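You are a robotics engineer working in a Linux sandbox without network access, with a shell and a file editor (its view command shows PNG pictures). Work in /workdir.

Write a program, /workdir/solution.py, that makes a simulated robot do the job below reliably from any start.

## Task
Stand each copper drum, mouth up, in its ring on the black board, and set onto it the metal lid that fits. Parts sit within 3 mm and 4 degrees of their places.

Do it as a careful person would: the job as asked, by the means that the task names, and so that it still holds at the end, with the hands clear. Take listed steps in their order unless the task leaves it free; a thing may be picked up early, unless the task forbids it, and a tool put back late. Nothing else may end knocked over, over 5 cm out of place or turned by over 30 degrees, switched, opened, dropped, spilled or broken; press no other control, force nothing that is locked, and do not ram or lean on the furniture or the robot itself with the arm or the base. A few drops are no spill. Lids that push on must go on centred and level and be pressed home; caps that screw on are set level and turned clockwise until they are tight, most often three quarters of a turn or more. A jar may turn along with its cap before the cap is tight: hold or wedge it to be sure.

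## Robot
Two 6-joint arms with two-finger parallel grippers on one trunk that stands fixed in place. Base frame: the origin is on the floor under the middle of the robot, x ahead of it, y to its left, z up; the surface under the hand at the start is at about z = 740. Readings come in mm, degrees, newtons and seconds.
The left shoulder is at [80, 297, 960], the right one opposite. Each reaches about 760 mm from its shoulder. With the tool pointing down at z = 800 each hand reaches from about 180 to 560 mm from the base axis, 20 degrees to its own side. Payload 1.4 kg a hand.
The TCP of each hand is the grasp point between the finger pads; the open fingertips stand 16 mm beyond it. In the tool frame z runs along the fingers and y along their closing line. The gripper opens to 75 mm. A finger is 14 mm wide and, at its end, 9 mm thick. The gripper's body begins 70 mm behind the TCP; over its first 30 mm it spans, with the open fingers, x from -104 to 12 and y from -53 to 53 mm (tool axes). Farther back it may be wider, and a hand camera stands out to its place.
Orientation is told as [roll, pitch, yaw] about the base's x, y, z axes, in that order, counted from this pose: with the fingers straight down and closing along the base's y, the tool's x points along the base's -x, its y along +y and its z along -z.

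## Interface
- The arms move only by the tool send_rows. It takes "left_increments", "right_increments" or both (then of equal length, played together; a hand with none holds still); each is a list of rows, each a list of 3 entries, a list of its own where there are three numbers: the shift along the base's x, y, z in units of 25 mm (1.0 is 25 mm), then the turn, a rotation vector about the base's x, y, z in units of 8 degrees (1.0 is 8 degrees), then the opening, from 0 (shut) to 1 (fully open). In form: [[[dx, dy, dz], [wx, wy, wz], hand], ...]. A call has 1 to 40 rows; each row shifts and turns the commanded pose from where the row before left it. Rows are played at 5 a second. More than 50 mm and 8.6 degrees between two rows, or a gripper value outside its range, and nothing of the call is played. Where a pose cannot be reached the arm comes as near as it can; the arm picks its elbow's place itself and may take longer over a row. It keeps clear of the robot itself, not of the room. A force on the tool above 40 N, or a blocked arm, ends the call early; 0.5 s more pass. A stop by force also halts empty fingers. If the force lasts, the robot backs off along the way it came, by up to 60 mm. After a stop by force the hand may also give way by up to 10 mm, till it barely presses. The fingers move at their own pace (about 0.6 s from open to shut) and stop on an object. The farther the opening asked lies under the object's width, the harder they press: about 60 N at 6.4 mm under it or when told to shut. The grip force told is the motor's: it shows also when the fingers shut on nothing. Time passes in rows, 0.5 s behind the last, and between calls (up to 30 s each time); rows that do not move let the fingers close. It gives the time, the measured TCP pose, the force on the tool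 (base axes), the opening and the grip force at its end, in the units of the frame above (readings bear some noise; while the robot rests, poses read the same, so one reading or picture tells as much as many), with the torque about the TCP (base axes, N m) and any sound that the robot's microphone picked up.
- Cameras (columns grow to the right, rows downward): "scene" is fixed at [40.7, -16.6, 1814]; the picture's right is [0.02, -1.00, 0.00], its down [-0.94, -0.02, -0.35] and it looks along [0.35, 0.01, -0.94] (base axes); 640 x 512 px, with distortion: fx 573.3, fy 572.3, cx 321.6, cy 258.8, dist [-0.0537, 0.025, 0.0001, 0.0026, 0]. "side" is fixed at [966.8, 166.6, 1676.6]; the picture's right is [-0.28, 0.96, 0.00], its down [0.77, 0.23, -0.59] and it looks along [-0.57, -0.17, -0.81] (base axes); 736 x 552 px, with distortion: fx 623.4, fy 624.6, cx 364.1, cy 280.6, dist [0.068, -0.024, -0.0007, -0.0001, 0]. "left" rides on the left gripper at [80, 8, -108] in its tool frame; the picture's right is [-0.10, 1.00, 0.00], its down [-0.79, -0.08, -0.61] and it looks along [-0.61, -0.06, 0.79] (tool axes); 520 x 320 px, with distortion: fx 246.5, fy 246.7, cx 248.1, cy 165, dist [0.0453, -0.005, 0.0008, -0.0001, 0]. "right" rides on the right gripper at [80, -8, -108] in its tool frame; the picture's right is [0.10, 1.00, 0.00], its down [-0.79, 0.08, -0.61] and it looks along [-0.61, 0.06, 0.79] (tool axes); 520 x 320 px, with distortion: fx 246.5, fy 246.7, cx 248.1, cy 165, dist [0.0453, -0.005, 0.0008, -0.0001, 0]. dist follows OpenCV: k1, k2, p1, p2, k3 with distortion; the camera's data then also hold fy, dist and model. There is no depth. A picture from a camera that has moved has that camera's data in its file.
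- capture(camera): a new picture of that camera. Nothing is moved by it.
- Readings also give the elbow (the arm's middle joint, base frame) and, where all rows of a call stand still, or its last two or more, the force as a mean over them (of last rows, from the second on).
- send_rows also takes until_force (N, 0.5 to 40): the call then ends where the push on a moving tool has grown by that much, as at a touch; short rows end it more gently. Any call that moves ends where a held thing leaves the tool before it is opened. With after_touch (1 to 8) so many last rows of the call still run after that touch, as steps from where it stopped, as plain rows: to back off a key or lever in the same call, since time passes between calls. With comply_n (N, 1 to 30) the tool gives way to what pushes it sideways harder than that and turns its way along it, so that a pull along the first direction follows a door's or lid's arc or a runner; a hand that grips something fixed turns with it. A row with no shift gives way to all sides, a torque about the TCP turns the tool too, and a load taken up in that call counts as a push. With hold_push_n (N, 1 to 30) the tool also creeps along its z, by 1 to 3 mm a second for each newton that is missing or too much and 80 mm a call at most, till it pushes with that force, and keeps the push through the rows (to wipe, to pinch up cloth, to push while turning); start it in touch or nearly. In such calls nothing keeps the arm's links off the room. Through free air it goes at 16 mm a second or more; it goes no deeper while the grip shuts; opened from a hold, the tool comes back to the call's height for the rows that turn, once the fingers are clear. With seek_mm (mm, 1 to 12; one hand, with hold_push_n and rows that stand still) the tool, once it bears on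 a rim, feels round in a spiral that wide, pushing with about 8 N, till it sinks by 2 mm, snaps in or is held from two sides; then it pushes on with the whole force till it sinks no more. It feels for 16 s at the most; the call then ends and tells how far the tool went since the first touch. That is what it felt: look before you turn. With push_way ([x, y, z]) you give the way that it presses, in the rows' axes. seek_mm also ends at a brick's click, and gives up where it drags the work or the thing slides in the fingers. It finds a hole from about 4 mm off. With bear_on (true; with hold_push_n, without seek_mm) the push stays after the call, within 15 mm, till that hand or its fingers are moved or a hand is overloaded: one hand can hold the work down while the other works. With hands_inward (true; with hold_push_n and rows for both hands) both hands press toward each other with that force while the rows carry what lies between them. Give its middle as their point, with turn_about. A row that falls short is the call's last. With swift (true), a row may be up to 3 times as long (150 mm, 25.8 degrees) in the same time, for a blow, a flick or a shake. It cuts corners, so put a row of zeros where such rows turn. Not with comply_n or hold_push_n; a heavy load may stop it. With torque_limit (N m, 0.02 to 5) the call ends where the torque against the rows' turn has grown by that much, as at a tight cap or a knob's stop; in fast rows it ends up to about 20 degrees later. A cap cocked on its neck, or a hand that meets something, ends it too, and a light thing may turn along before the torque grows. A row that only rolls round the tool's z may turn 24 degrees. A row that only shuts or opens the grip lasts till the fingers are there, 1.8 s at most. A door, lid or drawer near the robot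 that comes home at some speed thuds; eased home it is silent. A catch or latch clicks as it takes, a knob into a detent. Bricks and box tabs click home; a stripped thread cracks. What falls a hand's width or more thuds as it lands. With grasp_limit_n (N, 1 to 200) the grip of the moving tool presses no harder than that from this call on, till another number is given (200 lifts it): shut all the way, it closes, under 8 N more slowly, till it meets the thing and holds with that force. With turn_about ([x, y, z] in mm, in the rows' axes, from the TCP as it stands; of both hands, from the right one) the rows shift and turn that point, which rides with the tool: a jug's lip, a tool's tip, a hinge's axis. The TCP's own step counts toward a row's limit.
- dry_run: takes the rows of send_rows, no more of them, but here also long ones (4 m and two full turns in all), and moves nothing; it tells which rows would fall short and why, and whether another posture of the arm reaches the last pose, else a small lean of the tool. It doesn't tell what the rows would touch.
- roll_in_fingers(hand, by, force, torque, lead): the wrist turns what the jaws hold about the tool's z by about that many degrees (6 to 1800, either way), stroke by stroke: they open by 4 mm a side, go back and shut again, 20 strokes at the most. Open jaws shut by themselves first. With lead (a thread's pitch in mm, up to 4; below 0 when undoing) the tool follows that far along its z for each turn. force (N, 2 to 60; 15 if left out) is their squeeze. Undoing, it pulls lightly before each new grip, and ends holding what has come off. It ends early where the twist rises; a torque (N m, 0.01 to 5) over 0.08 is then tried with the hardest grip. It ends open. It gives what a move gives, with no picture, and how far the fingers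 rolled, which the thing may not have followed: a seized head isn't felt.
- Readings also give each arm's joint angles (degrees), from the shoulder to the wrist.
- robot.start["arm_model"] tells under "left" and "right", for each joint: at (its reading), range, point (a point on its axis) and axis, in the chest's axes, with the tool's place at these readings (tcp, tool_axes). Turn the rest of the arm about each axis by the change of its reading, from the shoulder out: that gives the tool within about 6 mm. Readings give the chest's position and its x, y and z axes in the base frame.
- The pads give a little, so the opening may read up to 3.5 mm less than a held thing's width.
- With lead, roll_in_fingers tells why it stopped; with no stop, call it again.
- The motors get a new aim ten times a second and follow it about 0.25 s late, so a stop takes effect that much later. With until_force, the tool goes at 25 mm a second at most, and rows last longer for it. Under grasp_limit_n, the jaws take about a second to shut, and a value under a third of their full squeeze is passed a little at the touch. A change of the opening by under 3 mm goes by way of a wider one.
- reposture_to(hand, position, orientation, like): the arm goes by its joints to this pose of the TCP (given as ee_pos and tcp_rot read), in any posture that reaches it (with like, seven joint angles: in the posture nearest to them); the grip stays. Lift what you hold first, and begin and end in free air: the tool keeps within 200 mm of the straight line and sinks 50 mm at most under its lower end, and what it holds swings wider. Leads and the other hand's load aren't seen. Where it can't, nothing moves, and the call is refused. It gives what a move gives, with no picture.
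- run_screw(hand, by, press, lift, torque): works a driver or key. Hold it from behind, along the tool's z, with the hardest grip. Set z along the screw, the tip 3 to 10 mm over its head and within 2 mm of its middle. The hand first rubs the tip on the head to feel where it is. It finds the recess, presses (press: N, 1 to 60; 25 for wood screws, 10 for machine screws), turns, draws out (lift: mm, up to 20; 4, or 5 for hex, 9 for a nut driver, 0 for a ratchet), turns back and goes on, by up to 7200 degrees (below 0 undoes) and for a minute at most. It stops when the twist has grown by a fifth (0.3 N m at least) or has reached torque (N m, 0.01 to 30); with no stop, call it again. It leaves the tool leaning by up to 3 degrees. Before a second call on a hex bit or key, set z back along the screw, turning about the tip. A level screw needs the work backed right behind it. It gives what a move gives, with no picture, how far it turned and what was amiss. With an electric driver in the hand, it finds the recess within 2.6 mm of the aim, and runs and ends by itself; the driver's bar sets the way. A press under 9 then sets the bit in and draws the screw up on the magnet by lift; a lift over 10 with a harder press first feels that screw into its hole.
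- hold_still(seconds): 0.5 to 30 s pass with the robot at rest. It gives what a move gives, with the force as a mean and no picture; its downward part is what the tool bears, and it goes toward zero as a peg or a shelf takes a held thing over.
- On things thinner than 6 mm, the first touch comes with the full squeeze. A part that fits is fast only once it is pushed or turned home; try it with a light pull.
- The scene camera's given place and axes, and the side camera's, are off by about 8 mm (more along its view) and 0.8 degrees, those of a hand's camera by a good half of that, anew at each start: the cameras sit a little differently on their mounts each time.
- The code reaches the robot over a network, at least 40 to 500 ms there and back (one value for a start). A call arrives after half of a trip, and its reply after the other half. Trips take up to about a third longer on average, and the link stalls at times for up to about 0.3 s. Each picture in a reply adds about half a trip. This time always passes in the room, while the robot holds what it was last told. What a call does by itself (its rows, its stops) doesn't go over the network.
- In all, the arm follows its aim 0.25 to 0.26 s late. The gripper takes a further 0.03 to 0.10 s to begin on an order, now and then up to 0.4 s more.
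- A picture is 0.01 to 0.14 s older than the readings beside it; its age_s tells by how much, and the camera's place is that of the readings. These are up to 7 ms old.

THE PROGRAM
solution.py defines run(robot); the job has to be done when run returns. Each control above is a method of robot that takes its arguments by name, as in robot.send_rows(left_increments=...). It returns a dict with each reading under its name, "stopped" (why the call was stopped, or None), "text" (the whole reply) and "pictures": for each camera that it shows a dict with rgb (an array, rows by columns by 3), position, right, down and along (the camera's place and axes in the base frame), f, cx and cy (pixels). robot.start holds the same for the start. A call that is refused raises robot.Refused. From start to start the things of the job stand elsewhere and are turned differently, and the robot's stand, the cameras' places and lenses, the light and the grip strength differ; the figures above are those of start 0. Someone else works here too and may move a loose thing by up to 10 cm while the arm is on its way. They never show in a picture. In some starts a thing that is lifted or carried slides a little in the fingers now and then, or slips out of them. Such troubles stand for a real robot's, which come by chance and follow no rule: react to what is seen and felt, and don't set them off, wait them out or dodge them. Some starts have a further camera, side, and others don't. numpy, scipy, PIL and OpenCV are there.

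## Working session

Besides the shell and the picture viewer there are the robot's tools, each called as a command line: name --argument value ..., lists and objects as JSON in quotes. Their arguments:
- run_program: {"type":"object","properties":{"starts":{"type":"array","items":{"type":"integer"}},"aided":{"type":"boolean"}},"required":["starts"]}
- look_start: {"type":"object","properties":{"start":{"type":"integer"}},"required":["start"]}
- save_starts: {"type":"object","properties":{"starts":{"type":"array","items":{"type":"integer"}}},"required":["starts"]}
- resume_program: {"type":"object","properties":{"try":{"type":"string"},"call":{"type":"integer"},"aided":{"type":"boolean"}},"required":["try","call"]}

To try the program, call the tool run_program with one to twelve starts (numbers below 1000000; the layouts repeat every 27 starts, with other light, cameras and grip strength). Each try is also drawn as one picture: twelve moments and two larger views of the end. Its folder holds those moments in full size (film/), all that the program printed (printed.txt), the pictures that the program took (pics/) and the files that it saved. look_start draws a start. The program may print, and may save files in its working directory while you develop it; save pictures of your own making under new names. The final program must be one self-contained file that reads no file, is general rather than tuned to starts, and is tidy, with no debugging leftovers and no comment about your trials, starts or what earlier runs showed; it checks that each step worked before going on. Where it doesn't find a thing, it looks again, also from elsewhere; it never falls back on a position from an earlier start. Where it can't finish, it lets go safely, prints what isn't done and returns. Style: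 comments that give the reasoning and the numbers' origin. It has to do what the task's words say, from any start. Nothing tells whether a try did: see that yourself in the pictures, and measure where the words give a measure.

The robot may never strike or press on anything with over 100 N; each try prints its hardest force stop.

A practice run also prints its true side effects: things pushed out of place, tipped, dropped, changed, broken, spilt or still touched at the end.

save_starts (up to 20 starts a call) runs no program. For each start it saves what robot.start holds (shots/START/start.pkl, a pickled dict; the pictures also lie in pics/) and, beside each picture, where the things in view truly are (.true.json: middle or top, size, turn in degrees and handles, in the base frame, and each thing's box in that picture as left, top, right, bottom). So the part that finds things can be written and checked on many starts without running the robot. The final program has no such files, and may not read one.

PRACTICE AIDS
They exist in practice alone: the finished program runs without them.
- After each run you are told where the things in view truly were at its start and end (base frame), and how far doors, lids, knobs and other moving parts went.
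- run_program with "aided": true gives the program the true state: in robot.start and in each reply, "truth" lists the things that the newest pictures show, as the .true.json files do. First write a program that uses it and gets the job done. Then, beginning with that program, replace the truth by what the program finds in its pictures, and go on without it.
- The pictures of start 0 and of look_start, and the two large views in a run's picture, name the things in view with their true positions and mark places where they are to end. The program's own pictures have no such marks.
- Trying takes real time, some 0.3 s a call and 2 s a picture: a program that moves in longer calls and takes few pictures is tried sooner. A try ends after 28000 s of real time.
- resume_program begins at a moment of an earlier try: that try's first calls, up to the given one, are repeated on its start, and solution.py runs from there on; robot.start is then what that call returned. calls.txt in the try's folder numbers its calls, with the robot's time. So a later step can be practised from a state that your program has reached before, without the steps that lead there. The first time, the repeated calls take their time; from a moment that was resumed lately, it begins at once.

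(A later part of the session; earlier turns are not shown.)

run_program --starts '[5,1]'

```text
start 5: the program ran to its end; ended at 478 s after 286 calls; force stops 0; side effects: none; picture: runs/010_start5/film.png
truly, at the start (base frame, mm): small sample drum middle [372.0, 143.0, 766.0], turned 157.0 degrees; small sample lid middle [494.0, -319.0, 764.0], turned -92.0 degrees; medium sample drum middle [581.0, 8.0, 770.0], turned -33.0 degrees; medium sample lid middle [408.0, -648.0, 764.0], turned 7.0 degrees; large sample drum middle [512.0, -169.0, 774.0], turned -93.0 degrees; large sample lid middle [547.0, -519.0, 764.0], turned -90.0 degrees
truly, at the end (base frame, mm): small sample drum middle [336.0, -107.0, 774.0], turned -169.0 degrees; small sample lid middle [336.0, -108.0, 817.0], turned -90.0 degrees; medium sample drum middle [337.0, -232.0, 778.0], turned 1.0 degrees; medium sample lid middle [337.0, -232.0, 825.0], turned 156.0 degrees; large sample drum middle [337.0, -370.0, 782.0], turned -82.0 degrees; large sample lid middle [337.0, -370.0, 833.0], turned -85.0 degrees
  1.5  0.9  0.2 -0.5  0. ] F [4.6, 1.8, -0.9]
[267 p 87]   held 0.91 1.0 104 30.2 [ 0.1  0.  -0.1 -0.  -0.2 -0. ] tcp in part [-1.  -0.1 42.3]
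[267 p 87]   board 0.96 138 [0.3 1.5 2.3 0.4 0.  0. ]
[267 p 87]   OFFSET [ 2.   1.8 11.8] 0.6 height 11.0
[268 p 87]       mv r [ 345.5 -108.7  849.4] len 2.44 err [-1.7 -0.  -0.5 -0.1  0.4 -0.1] F [-0.9, -0.3, 0.3]
[269 p 87]       mv r [ 345.5 -108.7  849.4] len 1.73 err [ 2.4  2.2  1.8  0.3 -0.4  0.1] F [-1.8, -1.6, -2.8]
[270 p 87]       mv r [ 345.5 -108.7  849.4] len 3.73 err [ 1.3  1.1  0.4  0.2 -0.3 -0. ] F [3.4, 2.2, -1.7]
[271 p 87]       mv r [ 345.5 -108.7  849.4] len 1.75 err [-1.  -0.3  0.4 -0.   0.   0. ] F [1.7, 1.5, -0.6]
[272 p 88]   held 0.91 1.0 104 30.2 [-0.1 -0.  -0.  -0.   0.1  0. ] tcp in part [-1.  -0.1 42.3]
[272 p 88]   board 0.98 143 [-0.   0.6  2.4  0.3  0.2 -0.1]
[272 p 88]   OFFSET [-1.3  0.4 11.4] 0.0 height 11.0
[273 p 88]       mv r [ 345.7 -109.6  849.4] len 1.45 err [-1.2  0.2 -0.2  0.   0.1 -0. ] F [-3.2, -1.4, -0.4]
[274 p 88]       mv r [ 345.7 -109.6  849.4] len 1.23 err [-1.  -0.4 -0.6 -0.   0.2 -0. ] F [-4.0, -1.3, -1.5]
[275 p 88]       mv r [ 345.7 -109.6  849.4] len 1.21 err [-0.3 -0.  -0.4 -0.   0.2 -0. ] F [-4.1, -0.7, -1.0]
[276 p 89]   held 0.91 1.0 104 30.2 [0. 0. 0. 0. 0. 0.] tcp in part [-1.  -0.  42.3]
[276 p 89]   board 0.99 140 [-0.   0.5  1.9  0.4  0.2 -0.1]
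[276 p 89]   OFFSET [-0.5  0.1 10.8] 0.2 height 11.0
[277 p 89]       mv r [ 345.8 -109.7  834. ] len 14.93 err [-0.3  0.2  4.2 -0.1  0.   0.1] F [1.2, 1.3, 3.6]
[278 p 90]   held 0.91 1.0 104 30.2 [ 0.1  0.   0.  -0.  -0.2 -0. ] tcp in part [-0.9 -0.1 42.2]
[278 p 90]   board 0.98 144 [ 0.7  0.7  1.7  0.4  0.1 -0.2]
[278 p 90]   OFFSET [-1.  -0.3  0.5] 0.1 height -4.08
[281 p 90]       mv r [ 345.6 -109.6  878.4] len 40.0 err [-0.9 -0.8  0.4 -0.2  0.4 -0. ] F [-0.2, -0.6, -2.5]
[282 p 91]   board 0.99 148 [ 0.   0.5  2.3  0.3  0.2 -0.2]
[282 p 91]   INSPECT small lid 0.91 [-1.  -0.4  0.3] 0.2 at [ 346.1 -109.3  793. ]
[283 p 91]       mv r [ 344.7 -110.5  905. ] len 25.99 err [ 0.3 -0.1  0.6 -0.  -0.   0. ] F [-0.3, -0.5, -2.5]
[284 p 91]       mv r [ 137.2 -537.8 1000. ] len 484.34 err [ 1.   1.6  0.3 -0.1  0.1  0.3] F [1.0, -2.8, 0.8]
[286 p 92]   confirm small lid 0.92 [-0.2 -0.9  0.7 -0.2 -0.  -0. ]
[286 p 92]   confirm medium lid 0.92 [-0.6 -0.1  0.7 -0.2 -0.1 -0. ]
[286 p 92]   confirm large lid 0.92 [-0.8  0.3  0.8 -0.1  0.  -0. ]
All drums stand in their rings with their lids on.
cpu 57.679056491

start 1: the program ran to its end; ended at 512 s after 278 calls; force stops 0; side effects: none; picture: runs/010_start1/film.png
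truly, at the start (base frame, mm): small sample drum middle [407.0, 167.0, 766.0], turned -22.0 degrees; small sample lid middle [521.0, -221.0, 764.0], turned -93.0 degrees; medium sample drum middle [591.0, 182.0, 770.0], turned 120.0 degrees; medium sample lid middle [441.0, -513.0, 764.0], turned -27.0 degrees; large sample drum middle [540.0, -37.0, 774.0], turned -82.0 degrees; large sample lid middle [576.0, -395.0, 764.0], turned -132.0 degrees
truly, at the end (base frame, mm): small sample drum middle [371.0, -1.0, 774.0], turned -15.0 degrees; small sample lid middle [371.0, -1.0, 817.0], turned -143.0 degrees; medium sample drum middle [372.0, -124.0, 778.0], turned 70.0 degrees; medium sample lid middle [373.0, -124.0, 825.0], turned 13.0 degrees; large sample drum middle [371.0, -264.0, 782.0], turned -11.0 degrees; large sample lid middle [370.0, -263.0, 833.0], turned -2.0 degrees
  0.5  0.  -0.1]
[258 p 86]   OFFSET [ 0.3  0.7 10.6] 0.3 height 11.0
[259 p 86]       mv r [378.6  -4.2 832.4] len 13.98 err [ 1.4  1.2  9.6  0.2 -0.7 -0.1] F [2.0, 2.5, 5.0]
[260 p 87]   held 0.91 1.0 102 31.2 [ 0.2  0.1 -0.   0.  -0.2 -0. ] tcp in part [-0.1 -0.2 39.4]
[260 p 87]   board 0.96 135 [ 0.2  1.7  1.6  0.4  0.  -0.2]
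[260 p 87]   OFFSET [1.5 1.8 6.8] 0.9 height -3.36
[261 p 87]       mv r [379.   -4.5 846. ] len 4.55 err [-0.3  1.1  0.4  0.1 -0.3 -0. ] F [-4.9, -5.0, -3.2]
[262 p 87]       mv r [379.   -4.5 846. ] len 1.17 err [-0.1  0.5  0.8 -0.  -0.2  0.2] F [-5.7, -4.9, -2.2]
[263 p 87]       mv r [379.   -4.5 846. ] len 0.97 err [ 0.4  1.1  1.3  0.2 -0.1  0.2] F [-0.5, 2.0, 0.5]
[264 p 87]       mv r [379.   -4.5 846. ] len 1.73 err [-0.9  1.4 -1.2  0.  -0.  -0.1] F [-0.2, -0.3, -0.2]
[265 p 88]   held 0.91 1.0 102 31.2 [-0.   0.   0.   0.2 -0.1 -0. ] tcp in part [-0.  -0.1 39.4]
[265 p 88]   board 0.96 139 [-0.2  1.4  2.   0.4  0.  -0.2]
[265 p 88]   OFFSET [-0.4  1.5  9.4] 0.3 height 11.0
[266 p 88]       mv r [378.8  -4.7 846.3] len 2.09 err [-0.6  0.2 -1.1  0.   0.  -0.1] F [-4.0, -3.6, -1.5]
[267 p 88]       mv r [378.8  -4.7 846.3] len 1.25 err [-0.5  0.2 -0.5  0.   0.  -0.1] F [-5.0, -3.4, -1.5]
[268 p 89]   held 0.91 1.0 102 31.2 [-0.  0. -0. -0. -0. -0.] tcp in part [-0.  -0.1 39.4]
[268 p 89]   board 0.94 139 [ 0.3  0.5  2.1  0.5  0.1 -0.2]
[268 p 89]   OFFSET [-0.7  1.2 10.3] 0.1 height 11.0
[269 p 89]       mv r [379.4  -5.5 831. ] len 14.79 err [-0.7  1.   4.5  0.  -0.3  0. ] F [0.3, 1.3, 3.6]
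[270 p 90]   held 0.91 1.0 102 31.2 [ 0.1  0.   0.   0.  -0.1 -0. ] tcp in part [-0.  -0.1 39.4]
[270 p 90]   board 0.94 138 [ 0.6  0.6  1.8  0.4  0.  -0.3]
[270 p 90]   OFFSET [-0.5  0.6  0.4] 0.4 height -4.44
[273 p 90]       mv r [377.7  -4.7 877.2] len 40.0 err [-0.3  0.2  3.7  0.2 -0.2  0.1] F [-1.1, -0.5, -2.1]
[274 p 91]   board 0.96 144 [ 0.3  1.6  2.7  0.3  0.  -0.2]
[274 p 91]   INSPECT small lid 0.91 [-0.6  0.4  0.2] 0.3 at [378.5  -5.1 793. ]
[275 p 91]       mv r [377.9  -4.6 905. ] len 24.2 err [ 0.4  0.5  1.4  0.1 -0.1  0. ] F [-1.3, -1.4, -2.2]
[276 p 91]       mv r [ 137.3 -537.9 1000. ] len 593.08 err [ 1.3  0.7  0.9 -0.5  0.4  0.4] F [2.1, -3.5, 1.8]
[278 p 92]   confirm small lid 0.94 [ 0.  -0.5  2.5  0.3 -0.3 -0. ]
[278 p 92]   confirm medium lid 0.94 [-0.3 -0.2  1.9  0.  -0.1 -0. ]
[278 p 92]   confirm large lid 0.93 [-0.3  0.3  2.  -0.2 -0.2 -0. ]
All drums stand in their rings with their lids on.
cpu 48.93195815
```

```bash
cd /workdir; cat > dev/brief.sh <<'E'
#!/bin/sh
# brief.sh RUN... : the events of runs
for r in "$@"; do echo "== $r"; grep -E "PLAN|did not work|STOPPED|INSPECT|calibrated|mount|Not in place|All drums|Traceback|Error|EXTRA" $r/printed.txt | cut -c1-170; done
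E
chmod +x dev/brief.sh; dev/brief.sh runs/010_*
```

```text
== runs/010_start1
[ 22 p  8] left mount [2.2 0.8 4.6] 1.0
[ 32 p 12] right mount [1.5 0.2 4.2] 1.0
[ 32 p 12] calibrated [ 376.7 -129.1   -1.     1.2    0.     0.2   -2.3    2.3    2.8   -1.    -0.1    0.     0.4    0.7    3.4] [0.6 0.8 0.7 0.5 0.4 0.3] 0.95 0.91
[ 33 p 13] PLAN small drum left [416.2 162.7 740. ] [-8.5 44.5 48. ] lean 0 -20.0 -10.0 0.2 [378.8  -4.5 748. ] True
[ 55 p 21]   INSPECT small drum 0.86 [-0.6 -1.1 -0.6] 0.1 at [378.8  -4.5 748. ]
[ 59 p 22] PLAN medium drum left [601.4 174.8 740. ] [-8.5 51.5 56. ] lean 0 90.0 40.0 11.3 [ 376.7 -129.1  748. ] True
[ 92 p 32]   INSPECT medium drum 0.92 [ 0.5  0.7 -0.9] 0.3 at [ 376.7 -129.1  748. ]
[ 96 p 33] PLAN large drum right [546.1 -43.5 740. ] [ -8.5 -59.5  64. ] lean 0 -60.0 10.0 1.8 [ 374.4 -267.7  748. ] True
[133 p 45]   INSPECT large drum 0.82 [-0.2  0.  -0.9] 0.2 at [ 374.4 -267.7  748. ]
[137 p 46] PLAN large lid right [ 576.4 -402.1  740. ] [ 0.  0. 41.] lean -8 -120.0 10.0 4.8 [ 374.3 -267.7  809. ] True
A step did not work: the large lid does not go home.
[200 p 68] PLAN large lid right [ 372.7 -268.4  803.7] [ 0.  0. 41.] lean 0 10.0 10.0 0.0 [ 374.3 -267.7  809. ] True
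[203 p 69]   INSPECT large lid 0.86 [-1.7  0.2  0.4] 1.8 at [ 374.3 -267.7  809. ]
[206 p 70] PLAN medium lid right [ 439.4 -518.5  740. ] [ 0.  0. 41.] lean 0 -30.0 10.0 0.1 [ 377.1 -128.7  801. ] True
[235 p 79]   INSPECT medium lid 0.92 [0.6 0.6 0.6] 0.1 at [ 377.1 -128.7  801. ]
[239 p 80] PLAN small lid right [ 524.4 -227.4  740. ] [ 0.  0. 41.] lean 0 60.0 10.0 1.0 [378.5  -5.1 793. ] True
[274 p 91]   INSPECT small lid 0.91 [-0.6  0.4  0.2] 0.3 at [378.5  -5.1 793. ]
All drums stand in their rings with their lids on.
== runs/010_start5
[ 22 p  8] left mount [-6.6 -0.2  5.7] 1.0
[ 32 p 12] right mount [ 1.4 -1.3 -5.3] 1.0
[ 32 p 12] calibrated [ 346.6 -233.3    0.2   -0.4    0.3   -0.2   -1.5   -0.3    1.7    0.2   -0.4   -0.1   -2.     1.2   -0.4] [0.5 0.4 0.4 0.3 0.3 0.3] 0.95 0.82
[ 33 p 13] PLAN small drum left [380.4 140.  740. ] [-8.5 44.5 48. ] lean 0 -30.0 0.0 0.6 [ 346.2 -108.7  748. ] True
[ 65 p 25]   INSPECT small drum 0.92 [-0.2 -1.  -0.7] 0.1 at [ 346.2 -108.7  748. ]
[ 69 p 26] PLAN medium drum left [589.4   6.4 740. ] [ -1.9 -51.5  56. ] lean 30 -60.0 -40.0 23.2 [425.  25. 740.] False
[ 96 p 32] PLAN medium drum right [425.  25. 740.] [ -8.5 -51.5  56. ] lean 0 0.0 10.0 0.4 [ 346.6 -233.3  748. ] True
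[120 p 40]   INSPECT medium drum 0.88 [ 0.7 -0.1 -0.7] 0.2 at [ 346.6 -233.3  748. ]
[124 p 41] PLAN large drum right [ 521.5 -170.7  740. ] [ -8.5 -59.5  64. ] lean 0 -20.0 -10.0 0.3 [ 347.1 -371.9  748. ] True
[169 p 58]   INSPECT large drum 0.76 [ 0.9 -0.5  0.1] 0.3 at [ 347.1 -371.9  748. ]
[174 p 60] PLAN large lid right [ 557.6 -521.1  740. ] [ 0.  0. 41.] lean 20 -20.0 -10.0 10.2 [ 347.6 -372.2  809. ] True
[203 p 69]   INSPECT large lid 0.78 [-0.5  0.3  1.7] 0.1 at [ 347.6 -372.2  809. ]
[207 p 70] PLAN medium lid right [ 419.2 -650.4  740. ] [ 0.  0. 41.] lean 0 -140.0 10.0 2.1 [ 347.  -233.4  801. ] True
[244 p 80]   INSPECT medium lid 0.92 [-0.5 -0.2  0.8] 0.1 at [ 347.  -233.4  801. ]
[248 p 81] PLAN small lid right [ 503.9 -321.4  740. ] [ 0.  0. 41.] lean 0 0.0 10.0 0.1 [ 346.1 -109.3  793. ] True
[282 p 91]   INSPECT small lid 0.91 [-1.  -0.4  0.3] 0.2 at [ 346.1 -109.3  793. ]
All drums stand in their rings with their lids on.
```

run_program --starts '[2,3,4,6,7,8]'

```text
start 2: the program ran to its end; ended at 770 s after 392 calls; force stops 0; side effects: none; picture: runs/011_start2/film.png
truly, at the start (base frame, mm): small sample drum middle [401.0, 163.0, 766.0], turned -171.0 degrees; small sample lid middle [529.0, -212.0, 764.0], turned -90.0 degrees; medium sample drum middle [648.0, 117.0, 770.0], turned -51.0 degrees; medium sample lid middle [414.0, -504.0, 764.0], turned 103.0 degrees; large sample drum middle [540.0, -70.0, 774.0], turned -90.0 degrees; large sample lid middle [571.0, -392.0, 764.0], turned -107.0 degrees
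truly, at the end (base frame, mm): small sample drum middle [372.0, 0.0, 774.0], turned -161.0 degrees; small sample lid middle [373.0, 0.0, 817.0], turned -90.0 degrees; medium sample drum middle [372.0, -125.0, 778.0], turned -8.0 degrees; medium sample lid middle [373.0, -126.0, 825.0], turned 105.0 degrees; large sample drum middle [373.0, -264.0, 782.0], turned -19.0 degrees; large sample lid middle [372.0, -264.0, 833.0], turned 15.0 degrees
847.9] len 1.01 err [ 0.7 -0.  -0.5  0.1 -0.  -0.3] F [3.9, 4.1, -1.4]
[373 p116]       mv r [380.4  -2.  847.9] len 0.85 err [-1.3 -0.9 -0.  -0.2  0.2 -0. ] F [1.0, 1.4, -1.4]
[374 p116]       mv r [380.4  -2.  847.9] len 1.55 err [ 0.9  1.2 -0.7  0.2 -0.4  0. ] F [0.0, -0.8, -0.5]
[375 p117]   held 0.92 1.0 110 30.7 [ 0.1 -0.  -0.  -0.  -0.1 -0. ] tcp in part [-0.3  0.1 40.7]
[375 p117]   board 0.96 135 [-1.1  2.2  2.7  0.2  0.1  0.1]
[375 p117]   OFFSET [ 1.4  0.7 10.3] 0.5 height 11.0
[376 p117]       mv r [380.   -1.6 847.9] len 1.46 err [ 0.8  0.8 -0.7  0.2 -0.3  0.1] F [-2.2, -2.7, -1.0]
[377 p117]       mv r [380.   -1.6 847.9] len 1.38 err [-1.2 -0.7 -0.3 -0.3  0.2  0.1] F [-4.7, -4.9, -1.1]
[378 p117]       mv r [380.   -1.6 847.9] len 1.39 err [-0.7 -0.5 -0.4 -0.2  0.1  0.1] F [-6.0, -4.9, -2.6]
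[379 p117]       mv r [380.   -1.6 847.9] len 0.92 err [-0.8 -0.5 -0.  -0.2  0.2  0.2] F [-0.1, 0.2, -1.7]
[380 p118]   held 0.92 1.0 110 30.7 [-0.1 -0.   0.1 -0.1  0.2  0. ] tcp in part [-0.3  0.1 40.5]
[380 p118]   board 0.97 137 [-1.   2.3  3.   0.3  0.1  0. ]
[380 p118]   OFFSET [-1.1 -0.8 10.6] 0.5 height 11.0
[381 p118]       mv r [380.1  -1.7 848.2] len 1.08 err [ 0.   0.3 -0.5  0.  -0.  -0. ] F [4.9, 3.6, -0.6]
[382 p119]   held 0.92 1.0 110 30.7 [ 0.1  0.  -0.1 -0.   0.   0. ] tcp in part [-0.4  0.  40.6]
[382 p119]   board 0.94 137 [-1.   2.4  3.5  0.2  0.  -0.1]
[382 p119]   OFFSET [-0.   0.1 10.1] 0.1 height 11.0
[383 p119]       mv r [380.   -1.4 833.5] len 14.22 err [ 0.9  0.3  3.6  0.2 -0.1 -0. ] F [2.2, 1.5, 3.1]
[384 p120]   held 0.92 1.0 110 30.7 [-0.1 -0.   0.1  0.1 -0.4 -0. ] tcp in part [-0.1  0.1 40.6]
[384 p120]   board 0.91 139 [-0.8  1.7  3.1  0.1 -0.  -0.1]
[384 p120]   OFFSET [0.6 0.8 0.4] 0.5 height -4.08
[387 p120]       mv r [375.4  -2.5 876.9] len 40.0 err [-0.  -0.7 -0.8 -0.1  0.1  0.1] F [-0.6, -0.6, -2.9]
[388 p121]   board 0.99 135 [-1.   2.4  2.8  0.3  0.2  0. ]
[388 p121]   INSPECT small lid 0.92 [0.4 0.7 0.6] 0.3 at [381.2  -3.4 793. ]
[389 p121]       mv r [375.  -3. 905.] len 29.06 err [ 0.5  0.5 -0.5  0.1 -0.1 -0. ] F [-0.8, -1.3, -2.7]
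[390 p121]       mv r [ 137.2 -537.8 1000. ] len 593.61 err [-0.1  0.5  1.6 -0.3 -0.   0.1] F [1.7, -3.9, 1.4]
[392 p122]   confirm small lid 0.93 [ 0.1 -0.3  0.5  0.2 -0.1 -0. ]
[392 p122]   confirm medium lid 0.94 [ 0.3 -0.2  1.4  0.3 -0.1 -0. ]
[392 p122]   confirm large lid 0.94 [ 0.2  0.4  0.5  0.   0.  -0. ]
All drums stand in their rings with their lids on.
cpu 77.848040252

start 3: the program ran to its end; ended at 557 s after 337 calls; force stops 0; side effects: none; picture: runs/011_start3/film.png
truly, at the start (base frame, mm): small sample drum middle [392.0, 364.0, 766.0], turned -174.0 degrees; small sample lid middle [556.0, -94.0, 764.0], turned -74.0 degrees; medium sample drum middle [538.0, 221.0, 770.0], turned -89.0 degrees; medium sample lid middle [346.0, -369.0, 764.0], turned -65.0 degrees; large sample drum middle [563.0, 95.0, 774.0], turned -77.0 degrees; large sample lid middle [557.0, -338.0, 764.0], turned -117.0 degrees
truly, at the end (base frame, mm): small sample drum middle [373.0, 139.0, 774.0], turned 163.0 degrees; small sample lid middle [373.0, 139.0, 817.0], turned -83.0 degrees; medium sample drum middle [373.0, 16.0, 778.0], turned -49.0 degrees; medium sample lid middle [374.0, 17.0, 825.0], turned -45.0 degrees; large sample drum middle [371.0, -122.0, 782.0], turned -100.0 degrees; large sample lid middle [371.0, -121.0, 833.0], turned -8.0 degrees
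.4 140.1 848.8] len 3.13 err [-0.6 -1.6 -0.8 -0.3  0.3  0.1] F [-2.7, -4.3, -3.1]
[318 p104]   held 0.81 0.92 113 30.8 [ 0.  0.  0.  0. -0.  0.] tcp in part [-0.4 -0.3 40.5]
[318 p104]   board 0.99 78 [-0.4  3.3  3.5  0.7 -0.  -0.2]
[318 p104]   OFFSET [-2.6 -1.2  9.5] 0.6 height 11.0
[319 p104]       mv r [365.3 139.  849.4] len 2.96 err [-0.9  0.3 -0.8 -0.2 -0.1  0.2] F [3.0, 5.3, -0.3]
[320 p104]       mv r [365.3 139.  849.4] len 1.23 err [-1.2 -0.1 -0.7 -0.1  0.2 -0. ] F [-1.6, -2.0, -2.8]
[321 p104]       mv r [365.3 139.  849.4] len 1.38 err [-0.7  0.4 -0.4 -0.   0.1  0. ] F [4.4, 8.2, 0.4]
[322 p104]       mv r [365.3 139.  849.4] len 0.9 err [-0.7  0.4 -0.4 -0.   0.1  0. ] F [4.9, 8.2, -0.1]
[323 p105]   held 0.81 0.91 113 30.8 [-0.1 -0.   0.  -0.   0.1  0. ] tcp in part [-0.4 -0.3 40.5]
[323 p105]   board 0.95 77 [ 0.3  3.1  3.7  0.7 -0.  -0.3]
[323 p105]   OFFSET [-1.9  0.5 10.6] 0.2 height 11.0
[324 p105]       mv r [366.1 138.7 849.7] len 1.95 err [-1.5  0.1 -1.1 -0.1  0.2  0. ] F [4.0, 7.4, -0.9]
[325 p105]       mv r [366.1 138.7 849.7] len 1.89 err [-0.1  1.7  1.9  0.3 -0.1  0. ] F [3.4, 5.3, -1.8]
[326 p105]       mv r [366.1 138.7 849.7] len 2.6 err [ 0.2  0.6  0.2  0.3 -0.  -0.1] F [4.4, 8.0, -1.6]
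[327 p106]   held 0.8 0.9 113 30.8 [-0.   0.  -0.   0.1  0.1  0. ] tcp in part [-0.4 -0.2 40.5]
[327 p106]   board 1.0 85 [ 0.8  2.8  3.   0.8 -0.1 -0.1]
[327 p106]   OFFSET [ 0.3  0.8 11.4] 0.3 height 11.0
[328 p106]       mv r [366.  138.5 834.1] len 15.52 err [-2.3  1.2  4.  -0.1  0.1  0.3] F [1.4, 0.8, 3.3]
[329 p107]   held 0.82 0.92 113 30.8 [ 0.1  0.   0.1  0.2 -0.3 -0. ] tcp in part [-0.3 -0.3 40.4]
[329 p107]   board 0.96 81 [-1.8  3.8  2.6  0.5 -0.  -0.1]
[329 p107]   OFFSET [ 0.3 -0.2  0.8] 0.4 height -4.08
[332 p107]       mv r [351.2 131.1 874.3] len 40.0 err [-1.4  0.2 -4.8 -0.4  0.3  0.3] F [1.2, 2.6, -1.8]
[333 p108]   board 1.0 87 [-1.2  4.   3.5  0.6 -0.1 -0.1]
[333 p108]   INSPECT small lid 0.87 [ 0.4 -0.4  0.6] 0.7 at [365.4 137.4 793. ]
[334 p108]       mv r [349.7 131.2 905. ] len 35.53 err [-0.4  0.2 -1.2  0.1 -0.2  0.1] F [-1.4, -3.2, 0.4]
[335 p108]       mv r [ 137. -538. 1000.] len 708.86 err [ 1.6 -0.1  3.2 -0.8 -0.   0.2] F [3.0, -4.5, 1.4]
[337 p109]   confirm small lid 0.92 [ 0.8  0.  -0.3  0.  -0.1  0. ]
[337 p109]   confirm medium lid 0.93 [ 0.7  0.  -0.   0.   0.1  0. ]
[337 p109]   confirm large lid 0.92 [ 0.9  0.4 -0.1 -0.   0.3  0. ]
All drums stand in their rings with their lids on.
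cpu 48.542074293999995

start 4: the program ran to its end; ended at 491 s after 312 calls; force stops 0; side effects: none; picture: runs/011_start4/film.png
truly, at the start (base frame, mm): small sample drum middle [369.0, 172.0, 766.0], turned 67.0 degrees; small sample lid middle [529.0, -282.0, 764.0], turned -90.0 degrees; medium sample drum middle [566.0, 95.0, 770.0], turned -40.0 degrees; medium sample lid middle [341.0, -466.0, 764.0], turned 135.0 degrees; large sample drum middle [542.0, -136.0, 774.0], turned -96.0 degrees; large sample lid middle [524.0, -490.0, 764.0], turned -45.0 degrees
truly, at the end (base frame, mm): small sample drum middle [372.0, -71.0, 774.0], turned 77.0 degrees; small sample lid middle [373.0, -72.0, 817.0], turned -30.0 degrees; medium sample drum middle [373.0, -196.0, 778.0], turned -138.0 degrees; medium sample lid middle [372.0, -196.0, 825.0], turned 174.0 degrees; large sample drum middle [372.0, -335.0, 782.0], turned -74.0 degrees; large sample lid middle [373.0, -335.0, 833.0], turned 67.0 degrees
-0.1  0. ]
[290 p 94]   miss [ 0.1 -0.9 -0.7]
[291 p 94]   shut 30.7
[292 p 94]       mv r [ 527.9 -285.4  813. ] len 30.0 err [-0.4 -0.5 -1.8 -0.3  0.3  0.1] F [-0.4, 0.5, -3.2]
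[293 p 95]   held 0.91 1.0 105 30.7 [-1.2 -0.   0.9 -0.   0.1 -0. ] tcp in part [ 0.5 -0.1 40.8]
[294 p 95]       mv r [ 527.9 -285.9  884.8] len 73.49 err [-0.7 -0.2 -1.9 -0.   0.   0.1] F [-1.1, 0.2, -4.0]
[295 p 95]       mv r [372.1 -72.5 884.8] len 264.04 err [ 1.2  1.6  2.5  0.3 -0.3 -0.3] F [4.7, 4.1, 0.0]
[296 p 95]       mv r [372.1 -72.5 866.8] len 20.62 err [ 1.9  0.8  0.3 -0.2 -0.  -0.2] F [-0.3, 0.0, 0.8]
[297 p 96]   held 0.91 1.0 105 30.3 [ 0.1 -0.1 -0.   0.   0.1 -0. ] tcp in part [ 0.5  0.  40.8]
[297 p 96]   board 0.99 156 [ 1.8  0.6  3.   0.2  0.1 -0.1]
[297 p 96]   OFFSET [-0.2  0.5 30. ] 0.4 height 11.0
[298 p 96]       mv r [374.2 -72.1 848.3] len 19.04 err [ 1.4  1.9  2.7  0.  -0.4  0.1] F [-0.1, 0.1, 0.7]
[299 p 96]       mv r [374.2 -72.1 848.3] len 3.63 err [-0.8  0.6 -1.9  0.1  0.  -0. ] F [0.2, 0.7, -0.2]
[300 p 96]       mv r [374.2 -72.1 848.3] len 2.11 err [-0.  -0.8  1.2 -0.3  0.1  0.2] F [-5.8, -2.8, -1.0]
[301 p 96]       mv r [374.2 -72.1 848.3] len 1.45 err [-0.1  0.2  0.8 -0.2  0.  -0. ] F [0.7, 0.4, 0.6]
[302 p 97]   held 0.91 1.0 105 30.3 [-0.  -0.  -0.  -0.1 -0.  -0. ] tcp in part [ 0.5  0.  40.8]
[302 p 97]   board 0.99 148 [ 1.3  0.5  3.2  0.3  0.1 -0.2]
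[302 p 97]   OFFSET [-0.2  0.6 12. ] 0.3 height 11.0
[303 p 97]       mv r [374.  -72.4 834.3] len 15.36 err [ 0.5 -0.2  3.   0.1 -0.3 -0.2] F [-1.3, -0.3, 2.3]
[304 p 98]   held 0.91 1.0 105 30.3 [ 0.  -0.   0.  -0.  -0.2 -0. ] tcp in part [ 0.6 -0.  40.8]
[304 p 98]   board 0.97 148 [ 1.8  0.3  2.8  0.3  0.1 -0.2]
[304 p 98]   OFFSET [0.1 0.4 0.6] 0.5 height -3.36
[307 p 98]       mv r [374.5 -71.9 877.8] len 40.0 err [-0.2 -0.7 -0.3 -0.   0.2 -0. ] F [-0.7, -1.2, -2.6]
[308 p 99]   board 0.98 149 [ 1.8  0.6  3.5  0.2  0.2 -0.2]
[308 p 99]   INSPECT small lid 0.92 [0.1 0.3 0.5] 0.2 at [371.6 -72.5 793. ]
[309 p 99]       mv r [374.3 -72.4 905. ] len 27.06 err [-1.1 -0.8 -0.5 -0.   0.2 -0. ] F [-1.3, -0.7, -2.0]
[310 p 99]       mv r [ 137.3 -537.9 1000. ] len 529.9 err [-2.1  1.8  0.6 -0.1  0.7 -0. ] F [2.4, -4.1, 1.5]
[312 p100]   confirm small lid 0.92 [ 0.2 -0.3  0.7  0.2 -0.2 -0. ]
[312 p100]   confirm medium lid 0.94 [ 0.4  0.1  0.3  0.1 -0.1 -0. ]
[312 p100]   confirm large lid 0.94 [ 0.2  0.2  0.2 -0.   0.  -0. ]
All drums stand in their rings with their lids on.
cpu 88.601419642

start 6: the program ran to its end; ended at 370 s after 234 calls; force stops 0; side effects: none; picture: runs/011_start6/film.png
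truly, at the start (base frame, mm): small sample drum middle [322.0, 58.0, 766.0], turned -172.0 degrees; small sample lid middle [474.0, -296.0, 764.0], turned -108.0 degrees; medium sample drum middle [495.0, -27.0, 770.0], turned -54.0 degrees; medium sample lid middle [326.0, -505.0, 764.0], turned -179.0 degrees; large sample drum middle [470.0, -140.0, 774.0], turned -90.0 degrees; large sample lid middle [569.0, -452.0, 764.0], turned -52.0 degrees
truly, at the end (base frame, mm): small sample drum middle [303.0, -72.0, 774.0], turned 170.0 degrees; small sample lid middle [302.0, -71.0, 817.0], turned -98.0 degrees; medium sample drum middle [302.0, -196.0, 778.0], turned -173.0 degrees; medium sample lid middle [302.0, -196.0, 825.0], turned -130.0 degrees; large sample drum middle [303.0, -333.0, 782.0], turned -80.0 degrees; large sample lid middle [302.0, -333.0, 833.0], turned -152.0 degrees
 -0.9  0.3 -0.1 -0.1] F [0.2, 0.1, 2.3]
[213 p 73]   see small lid 0.92 1.0 112 [-0.2 -0.2 -0.1 -0.  -0.1  0. ]
[213 p 73]   miss [-0.8  0.5  0.9]
[214 p 73]   shut 30.9
[215 p 73]       mv r [ 460.3 -305.8  810.2] len 30.0 err [ 0.9 -0.1 -2.2 -0.   0.  -0. ] F [-0.2, -0.3, -3.5]
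[216 p 74]   held 0.92 1.0 109 30.9 [ 1.4  0.9  2.   0.2 -0.3 -0. ] tcp in part [-0.4 -0.3 38. ]
[217 p 74]       mv r [ 461.3 -305.8  882. ] len 74.14 err [ 1.4  0.3  1.3 -0.1 -0.2  0. ] F [0.8, -0.3, -3.7]
[218 p 74]       mv r [293.5 -77.7 882. ] len 283.74 err [ 3.1 -0.5  1.   0.1 -0.5 -0.2] F [4.5, 2.7, -0.3]
[219 p 74]       mv r [293.5 -77.7 864. ] len 19.31 err [ 1.7 -0.2 -0.1 -0.1 -0.2 -0.1] F [0.5, 0.0, 1.3]
[220 p 75]   held 0.91 0.99 110 30.9 [-0.  -0.1  0.3 -0.   0.6 -0. ] tcp in part [-0.8 -0.2 37.7]
[220 p 75]   board 0.98 153 [-1.5  1.6  1.8 -0.2  0.5 -0.1]
[220 p 75]   OFFSET [ 2.2 -2.2 31.8] 0.2 height 11.0
[221 p 75]       mv r [292.8 -75.7 843. ] len 21.05 err [ 0.9 -0.4 -0.5 -0.  -0.   0.1] F [1.5, -0.5, -0.3]
[222 p 75]       mv r [292.8 -75.7 843. ] len 1.09 err [ 0.9  0.5  0.2  0.1 -0.1 -0.2] F [4.1, 2.1, -1.5]
[223 p 75]       mv r [292.8 -75.7 843. ] len 1.02 err [ 0.  -0.3 -0.2  0.  -0.  -0. ] F [3.6, 2.8, -0.3]
[224 p 76]   held 0.92 1.0 110 30.9 [-0.   0.   0.   0.  -0.1 -0. ] tcp in part [-0.7 -0.2 37.7]
[224 p 76]   board 0.95 154 [-1.2  1.4  2.9 -0.2  0.6 -0.1]
[224 p 76]   OFFSET [-0.4  0.1  9.7] 0.2 height 11.0
[225 p 76]       mv r [293.1 -75.9 829.6] len 13.11 err [-0.  -0.5  3.2 -0.1  0.1 -0.1] F [-2.6, -1.7, 3.3]
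[226 p 77]   held 0.91 0.99 110 30.9 [ 0.  -0.  -0.1 -0.1 -0.1  0. ] tcp in part [-0.7 -0.3 37.8]
[226 p 77]   board 0.95 151 [-0.7  0.8  1.4 -0.2  0.6 -0.2]
[226 p 77]   OFFSET [-1.   0.1  1.2] 0.2 height -3.36
[229 p 77]       mv r [298.5 -75.4 873.2] len 40.0 err [-2.1 -0.4  0.6 -0.2  0.3 -0.1] F [-0.3, 0.5, -1.6]
[230 p 78]   board 0.95 171 [-0.  -0.2  2.6 -0.2  0.5 -0.3]
[230 p 78]   INSPECT small lid 0.91 [-0.9 -0.1  1.1] 0.6 at [293.8 -77.4 793. ]
[231 p 78]       mv r [296.5 -75.8 905. ] len 31.4 err [-0.6 -0.4  0.5  0.1 -0.1 -0. ] F [0.0, 0.6, -2.3]
[232 p 78]       mv r [ 137.2 -537.7 1000. ] len 497.08 err [ 0.   2.4 -0.1 -0.1  0.3  0.3] F [1.3, -1.3, 0.7]
[234 p 79]   confirm small lid 0.92 [ 1.   0.1  2.6 -0.1 -0.1 -0. ]
[234 p 79]   confirm medium lid 0.9 [ 0.8  0.8  3.5 -0.3 -0.1 -0. ]
[234 p 79]   confirm large lid 0.91 [ 0.7  1.4  3.9 -0.4  0.  -0. ]
All drums stand in their rings with their lids on.
cpu 45.483768058

start 7: the program ran to its end; ended at 584 s after 328 calls; force stops 0; side effects: none; picture: runs/011_start7/film.png
truly, at the start (base frame, mm): small sample drum middle [375.0, 111.0, 766.0], turned 113.0 degrees; small sample lid middle [459.0, -360.0, 765.0], turned 148.0 degrees; medium sample drum middle [603.0, 10.0, 770.0], turned -131.0 degrees; medium sample lid middle [357.0, -625.0, 764.0], turned -140.0 degrees; large sample drum middle [520.0, -162.0, 774.0], turned -69.0 degrees; large sample lid middle [571.0, -539.0, 764.0], turned -23.0 degrees
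truly, at the end (base frame, mm): small sample drum middle [336.0, -106.0, 774.0], turned 134.0 degrees; small sample lid middle [336.0, -107.0, 817.0], turned -172.0 degrees; medium sample drum middle [336.0, -232.0, 778.0], turned -133.0 degrees; medium sample lid middle [336.0, -231.0, 825.0], turned -81.0 degrees; large sample drum middle [335.0, -369.0, 782.0], turned -58.0 degrees; large sample lid middle [336.0, -369.0, 833.0], turned -1.0 degrees
s [0.9 0.6 0.2]
[307 p101]   shut 31.2
[308 p101]       mv r [ 461.9 -352.4  811.8] len 30.0 err [-0.2 -0.  -2.6 -0.1  0.2 -0. ] F [-0.2, 0.0, -2.5]
[309 p102]   held 0.91 1.0 99 31.2 [ 1.9  0.1  1.7 -0.  -0.1  0. ] tcp in part [-2.4 -0.4 39. ]
[310 p102]       mv r [ 461.6 -351.5  914.1] len 105.2 err [-0.4 -0.6 -0.9 -0.   0.   0. ] F [-1.3, -0.9, -3.4]
[311 p102]       mv r [ 336.5 -102.6  914.1] len 278.91 err [ 2.4  0.9  2.7  0.3 -0.3 -0. ] F [5.4, 2.9, 0.3]
[312 p102]       mv r [ 336.5 -102.6  865. ] len 51.84 err [ 1.8  2.3  1.3  0.2 -0.2  0.1] F [0.3, -0.2, 0.9]
[313 p103]   held 0.91 1.0 99 31.2 [ 0.  -0.   0.1  0.1 -0.  -0. ] tcp in part [-2.4 -0.3 38.9]
[313 p103]   board 0.99 144 [-0.9  2.9  1.8  0.4 -0.  -0.1]
[313 p103]   OFFSET [ 2.4  0.  31.6] 0.2 height 11.0
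[314 p103]       mv r [ 335.7 -100.3  845.5] len 20.69 err [ 1.6  0.5 -0.1 -0.1  0.   0.1] F [0.1, -0.1, 1.3]
[315 p103]       mv r [ 335.7 -100.3  845.5] len 1.72 err [-0.2 -0.5 -0.7 -0.  -0.   0.1] F [5.1, 2.3, -0.8]
[316 p103]       mv r [ 335.7 -100.3  845.5] len 0.91 err [ 0.9  0.4  1.8  0.  -0.2  0.1] F [1.1, -0.6, -3.6]
[317 p103]       mv r [ 335.7 -100.3  845.5] len 2.06 err [-0.   0.3  1.2 -0.  -0.  -0.1] F [0.5, -0.2, 1.1]
[318 p104]   held 0.91 1.0 99 31.2 [ 0.   0.  -0.  -0.  -0.2 -0. ] tcp in part [-2.3 -0.4 38.9]
[318 p104]   board 0.99 138 [-1.   3.   1.7  0.4  0.  -0. ]
[318 p104]   OFFSET [ 0.3  0.2 12.1] 0.3 height 11.0
[319 p104]       mv r [ 335.5 -100.2  831.2] len 15.48 err [-0.2  0.1  4.2 -0.1 -0.1 -0.1] F [0.8, -0.5, 3.6]
[320 p105]   held 0.91 1.0 99 31.2 [ 0.   0.   0.  -0.  -0.1 -0. ] tcp in part [-2.3 -0.4 38.9]
[320 p105]   board 0.99 138 [-0.7  3.   1.1  0.5  0.1 -0. ]
[320 p105]   OFFSET [-0.7 -0.   0.9] 0.4 height -3.36
[323 p105]       mv r [ 335.  -100.4  875.7] len 40.0 err [-0.2 -0.6  0.8 -0.   0.1 -0.1] F [0.1, -0.7, -2.4]
[324 p106]   board 0.99 140 [-1.   2.3  2.3  0.3  0.1 -0.1]
[324 p106]   INSPECT small lid 0.91 [-0.8 -0.1  0.6] 0.1 at [ 338.7 -101.8  793. ]
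[325 p106]       mv r [ 334.6 -101.1  905. ] len 28.62 err [ 0.2 -0.   0.7  0.   0.  -0. ] F [0.1, 0.0, -2.2]
[326 p106]       mv r [ 137.2 -537.7 1000. ] len 488.33 err [-0.7  1.4 -1.2  0.1  0.6 -0. ] F [0.7, -1.5, 0.1]
[328 p107]   confirm small lid 0.94 [-0.1 -0.6  4.7 -0.  -0.3 -0. ]
[328 p107]   confirm medium lid 0.94 [-0.9  0.4  3.7 -0.1 -0.  -0. ]
[328 p107]   confirm large lid 0.93 [-1.2  0.7  2.1 -0.3  0.  -0. ]
All drums stand in their rings with their lids on.
cpu 65.850977573

start 8: the program ran to its end; ended at 816 s after 408 calls; force stops 0; side effects: none; picture: runs/011_start8/film.png
truly, at the start (base frame, mm): small sample drum middle [393.0, 164.0, 766.0], turned 144.0 degrees; small sample lid middle [498.0, -278.0, 764.0], turned 92.0 degrees; medium sample drum middle [536.0, 79.0, 770.0], turned -98.0 degrees; medium sample lid middle [394.0, -445.0, 764.0], turned 57.0 degrees; large sample drum middle [540.0, -70.0, 774.0], turned -90.0 degrees; large sample lid middle [615.0, -418.0, 764.0], turned -155.0 degrees
truly, at the end (base frame, mm): small sample drum middle [372.0, -1.0, 774.0], turned 152.0 degrees; small sample lid middle [372.0, 0.0, 817.0], turned 83.0 degrees; medium sample drum middle [373.0, -125.0, 778.0], turned -100.0 degrees; medium sample lid middle [373.0, -125.0, 825.0], turned 88.0 degrees; large sample drum middle [371.0, -263.0, 782.0], turned -31.0 degrees; large sample lid middle [371.0, -264.0, 833.0], turned 65.0 degrees
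.1 -0.1  0.2] F [-0.1, -1.2, 1.6]
[387 p128]   see small lid 0.91 1.0 101 [-0.2  0.4  0.   0.   0.  -0. ]
[387 p128]   miss [-0.5 -0.7 -0.8]
[388 p128]   shut 30.9
[389 p128]       mv r [ 494.4 -280.1  811.6] len 30.0 err [-0.9  0.3 -2.3 -0.2  0.2  0.1] F [0.4, -0.1, -3.3]
[390 p129]   held 0.91 1.0 105 30.9 [ 0.9 -0.1  1.3 -0.  -0.1  0. ] tcp in part [-0.2 -0.3 40.5]
[391 p129]       mv r [ 493.6 -279.6  915.5] len 106.1 err [ 1.8  0.5 -0.2  0.   0.1  0. ] F [-8.3, -1.3, -2.8]
[392 p129]       mv r [368.7  -3.6 915.5] len 303.18 err [ 0.6  0.8 -1.5  0.2 -0.   0.1] F [6.2, 5.7, 0.2]
[393 p129]       mv r [368.7  -3.6 866.5] len 47.52 err [ 1.   2.8  2.4  0.2 -0.4 -0.2] F [0.2, 0.0, 0.9]
[394 p130]   held 0.91 1.0 105 30.9 [ 0.  -0.   0.1  0.   0.1 -0. ] tcp in part [-0.3 -0.2 40.4]
[394 p130]   board 0.97 162 [ 1.   2.2  2.8  0.2 -0.   0. ]
[394 p130]   OFFSET [ 0.6  0.9 32.4] 0.4 height 11.0
[395 p130]       mv r [369.5  -1.7 847.6] len 21.45 err [ 0.5  0.4  1.2  0.  -0.3  0.1] F [-0.1, 1.3, 1.4]
[396 p130]       mv r [369.5  -1.7 847.6] len 1.37 err [-1.2 -1.6 -0.3 -0.4  0.2  0.1] F [-2.0, -1.5, 0.4]
[397 p130]       mv r [369.5  -1.7 847.6] len 2.05 err [ 0.6  0.3 -0.   0.  -0.2  0.2] F [-5.2, -3.5, -1.2]
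[398 p131]   held 0.91 1.0 105 30.9 [ 0.   0.   0.2 -0.3  0.  -0. ] tcp in part [-0.4 -0.4 40.2]
[398 p131]   board 0.95 152 [ 1.1  1.9  3.2  0.2  0.1 -0.2]
[398 p131]   OFFSET [ 0.2  0.6 11.1] 0.3 height 11.0
[399 p131]       mv r [370.2  -2.2 833.4] len 14.5 err [-0.1  0.4  3.3  0.2 -0.1  0.3] F [2.9, 2.5, 3.1]
[400 p132]   held 0.91 1.0 105 30.9 [-0.  -0.   0.   0.2 -0.3 -0. ] tcp in part [-0.1 -0.3 40.2]
[400 p132]   board 0.92 154 [ 1.3  1.6  2.8  0.1  0.1 -0.3]
[400 p132]   OFFSET [-0.5  0.6  0.6] 0.6 height -3.36
[403 p132]       mv r [369.3  -2.3 877.3] len 40.0 err [ 0.4  0.4 -1.  -0.   0.2  0. ] F [-1.3, 0.1, -2.8]
[404 p133]   board 0.99 155 [ 0.7  1.4  3.8  0.1  0.3 -0.2]
[404 p133]   INSPECT small lid 0.93 [-0.6  0.5  0.7] 0.4 at [368.8  -3.3 793. ]
[405 p133]       mv r [369.7  -1.9 905. ] len 28.31 err [-0.1 -0.2  0.5  0.1 -0.1 -0. ] F [-0.6, -1.1, -2.9]
[406 p133]       mv r [ 137.2 -537.6 1000. ] len 591.27 err [-0.4  0.8  0.1 -0.3  0.3  0.3] F [3.2, -5.6, 1.9]
[408 p134]   confirm small lid 0.92 [ 0.1  0.   0.4  0.1 -0.1 -0. ]
[408 p134]   confirm medium lid 0.94 [ 0.4  0.1  0.5  0.   0.  -0. ]
[408 p134]   confirm large lid 0.94 [-0.1  0.2  0.3  0.1  0.1 -0. ]
All drums stand in their rings with their lids on.
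cpu 164.23916487000002
```

```bash
cd /workdir && ls && wc -l src/* && cat dev/brief.sh && cat build.sh && cat dev/hook.py
```

```text
build.sh
dev
pics
runs
shots
solution.py
src
src_v1
start0
summ.py
  103 src/a_geometry.py
  333 src/b_vision.py
  267 src/c_arm.py
  276 src/d_scene.py
  328 src/e_job.py
 1307 total
#!/bin/sh
# brief.sh RUN... : the events of runs
for r in "$@"; do echo "== $r"; grep -E "PLAN|did not work|STOPPED|INSPECT|calibrated|mount|Not in place|All drums|Traceback|Error|EXTRA" $r/printed.txt | cut -c1-170; done
#!/bin/sh
cat /workdir/src/[a-z]_*.py /workdir/dev/hook.py > /workdir/dev/sol.py
[ "$1" = "off" ] || cp /workdir/dev/sol.py /workdir/solution.py


# ======== development only
import pickle, time as _t
np.set_printoptions(suppress=True, linewidth=200, precision=1)
_REC = None
def note(*a):
    print(f"[{_REC.n:3d} p{_REC.pic:3d}]" if _REC else "", *[round(float(x), 2) if isinstance(x, (float, np.floating)) else x for x in a])
class _Rec:
    def __init__(s, r): s.r, s.start, s.Refused, s.log, s.n, s.pic = r, r.start, r.Refused, [], 0, 0; s.keep('start', {}, r.start)
    def keep(s, k, kw, out):
        o = dict(out); o['pictures'] = {c: {a: b for a, b in p.items() if a != 'rgb'} for c, p in out['pictures'].items()}; s.log.append((k, kw, o))
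    def __getattr__(s, k):
        def f(**kw):
            out = getattr(s.r, k)(**kw); s.n += 1; s.pic += k == 'capture'; s.keep(k, kw, out)
            if out.get('stopped'): note('STOPPED', out['stopped'])
            extra = [x for x in out if 'sound' in x or 'heard' in x or 'short' in x]
            if extra: note('EXTRA', {x: out[x] for x in extra})
            return out
        return f
_move = Arm.move
def _mv(self, goal, *a, **k):
    t0 = self.tool; _move(self, goal, *a, **k)
    note('      mv', self.side[0], goal[:3, 3], 'len', np.linalg.norm(goal[:3, 3] - t0[:3, 3]), 'err', difference(self.tool, goal), 'F', _REC.log[-1][2].get(self.side + '_wrist_force'))
Arm.move = _mv
_PLAYS = []
_play = Arm.play
def _pl(self, aims, *a, **k):
    j0, a0 = self.joints.copy(), self.aim.copy()
    try: return _play(self, aims, *a, **k)
    finally: _PLAYS.append((self.side, _REC.n, j0, a0, np.array(aims), self.joints.copy(), self.width, self.load, self.sag(self.joints), self.leads.copy()))
Arm.play = _pl
_run = run
def run(robot):
    global _REC
    _REC = _Rec(robot); t = _t.process_time()
    try: _run(_REC)
    finally:
        print('cpu', _t.process_time() - t)
        if type(robot).__name__ != 'Replay': pickle.dump(_REC.log, open('log.pkl', 'wb')); pickle.dump(_PLAYS, open('plays.pkl', 'wb'))
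```

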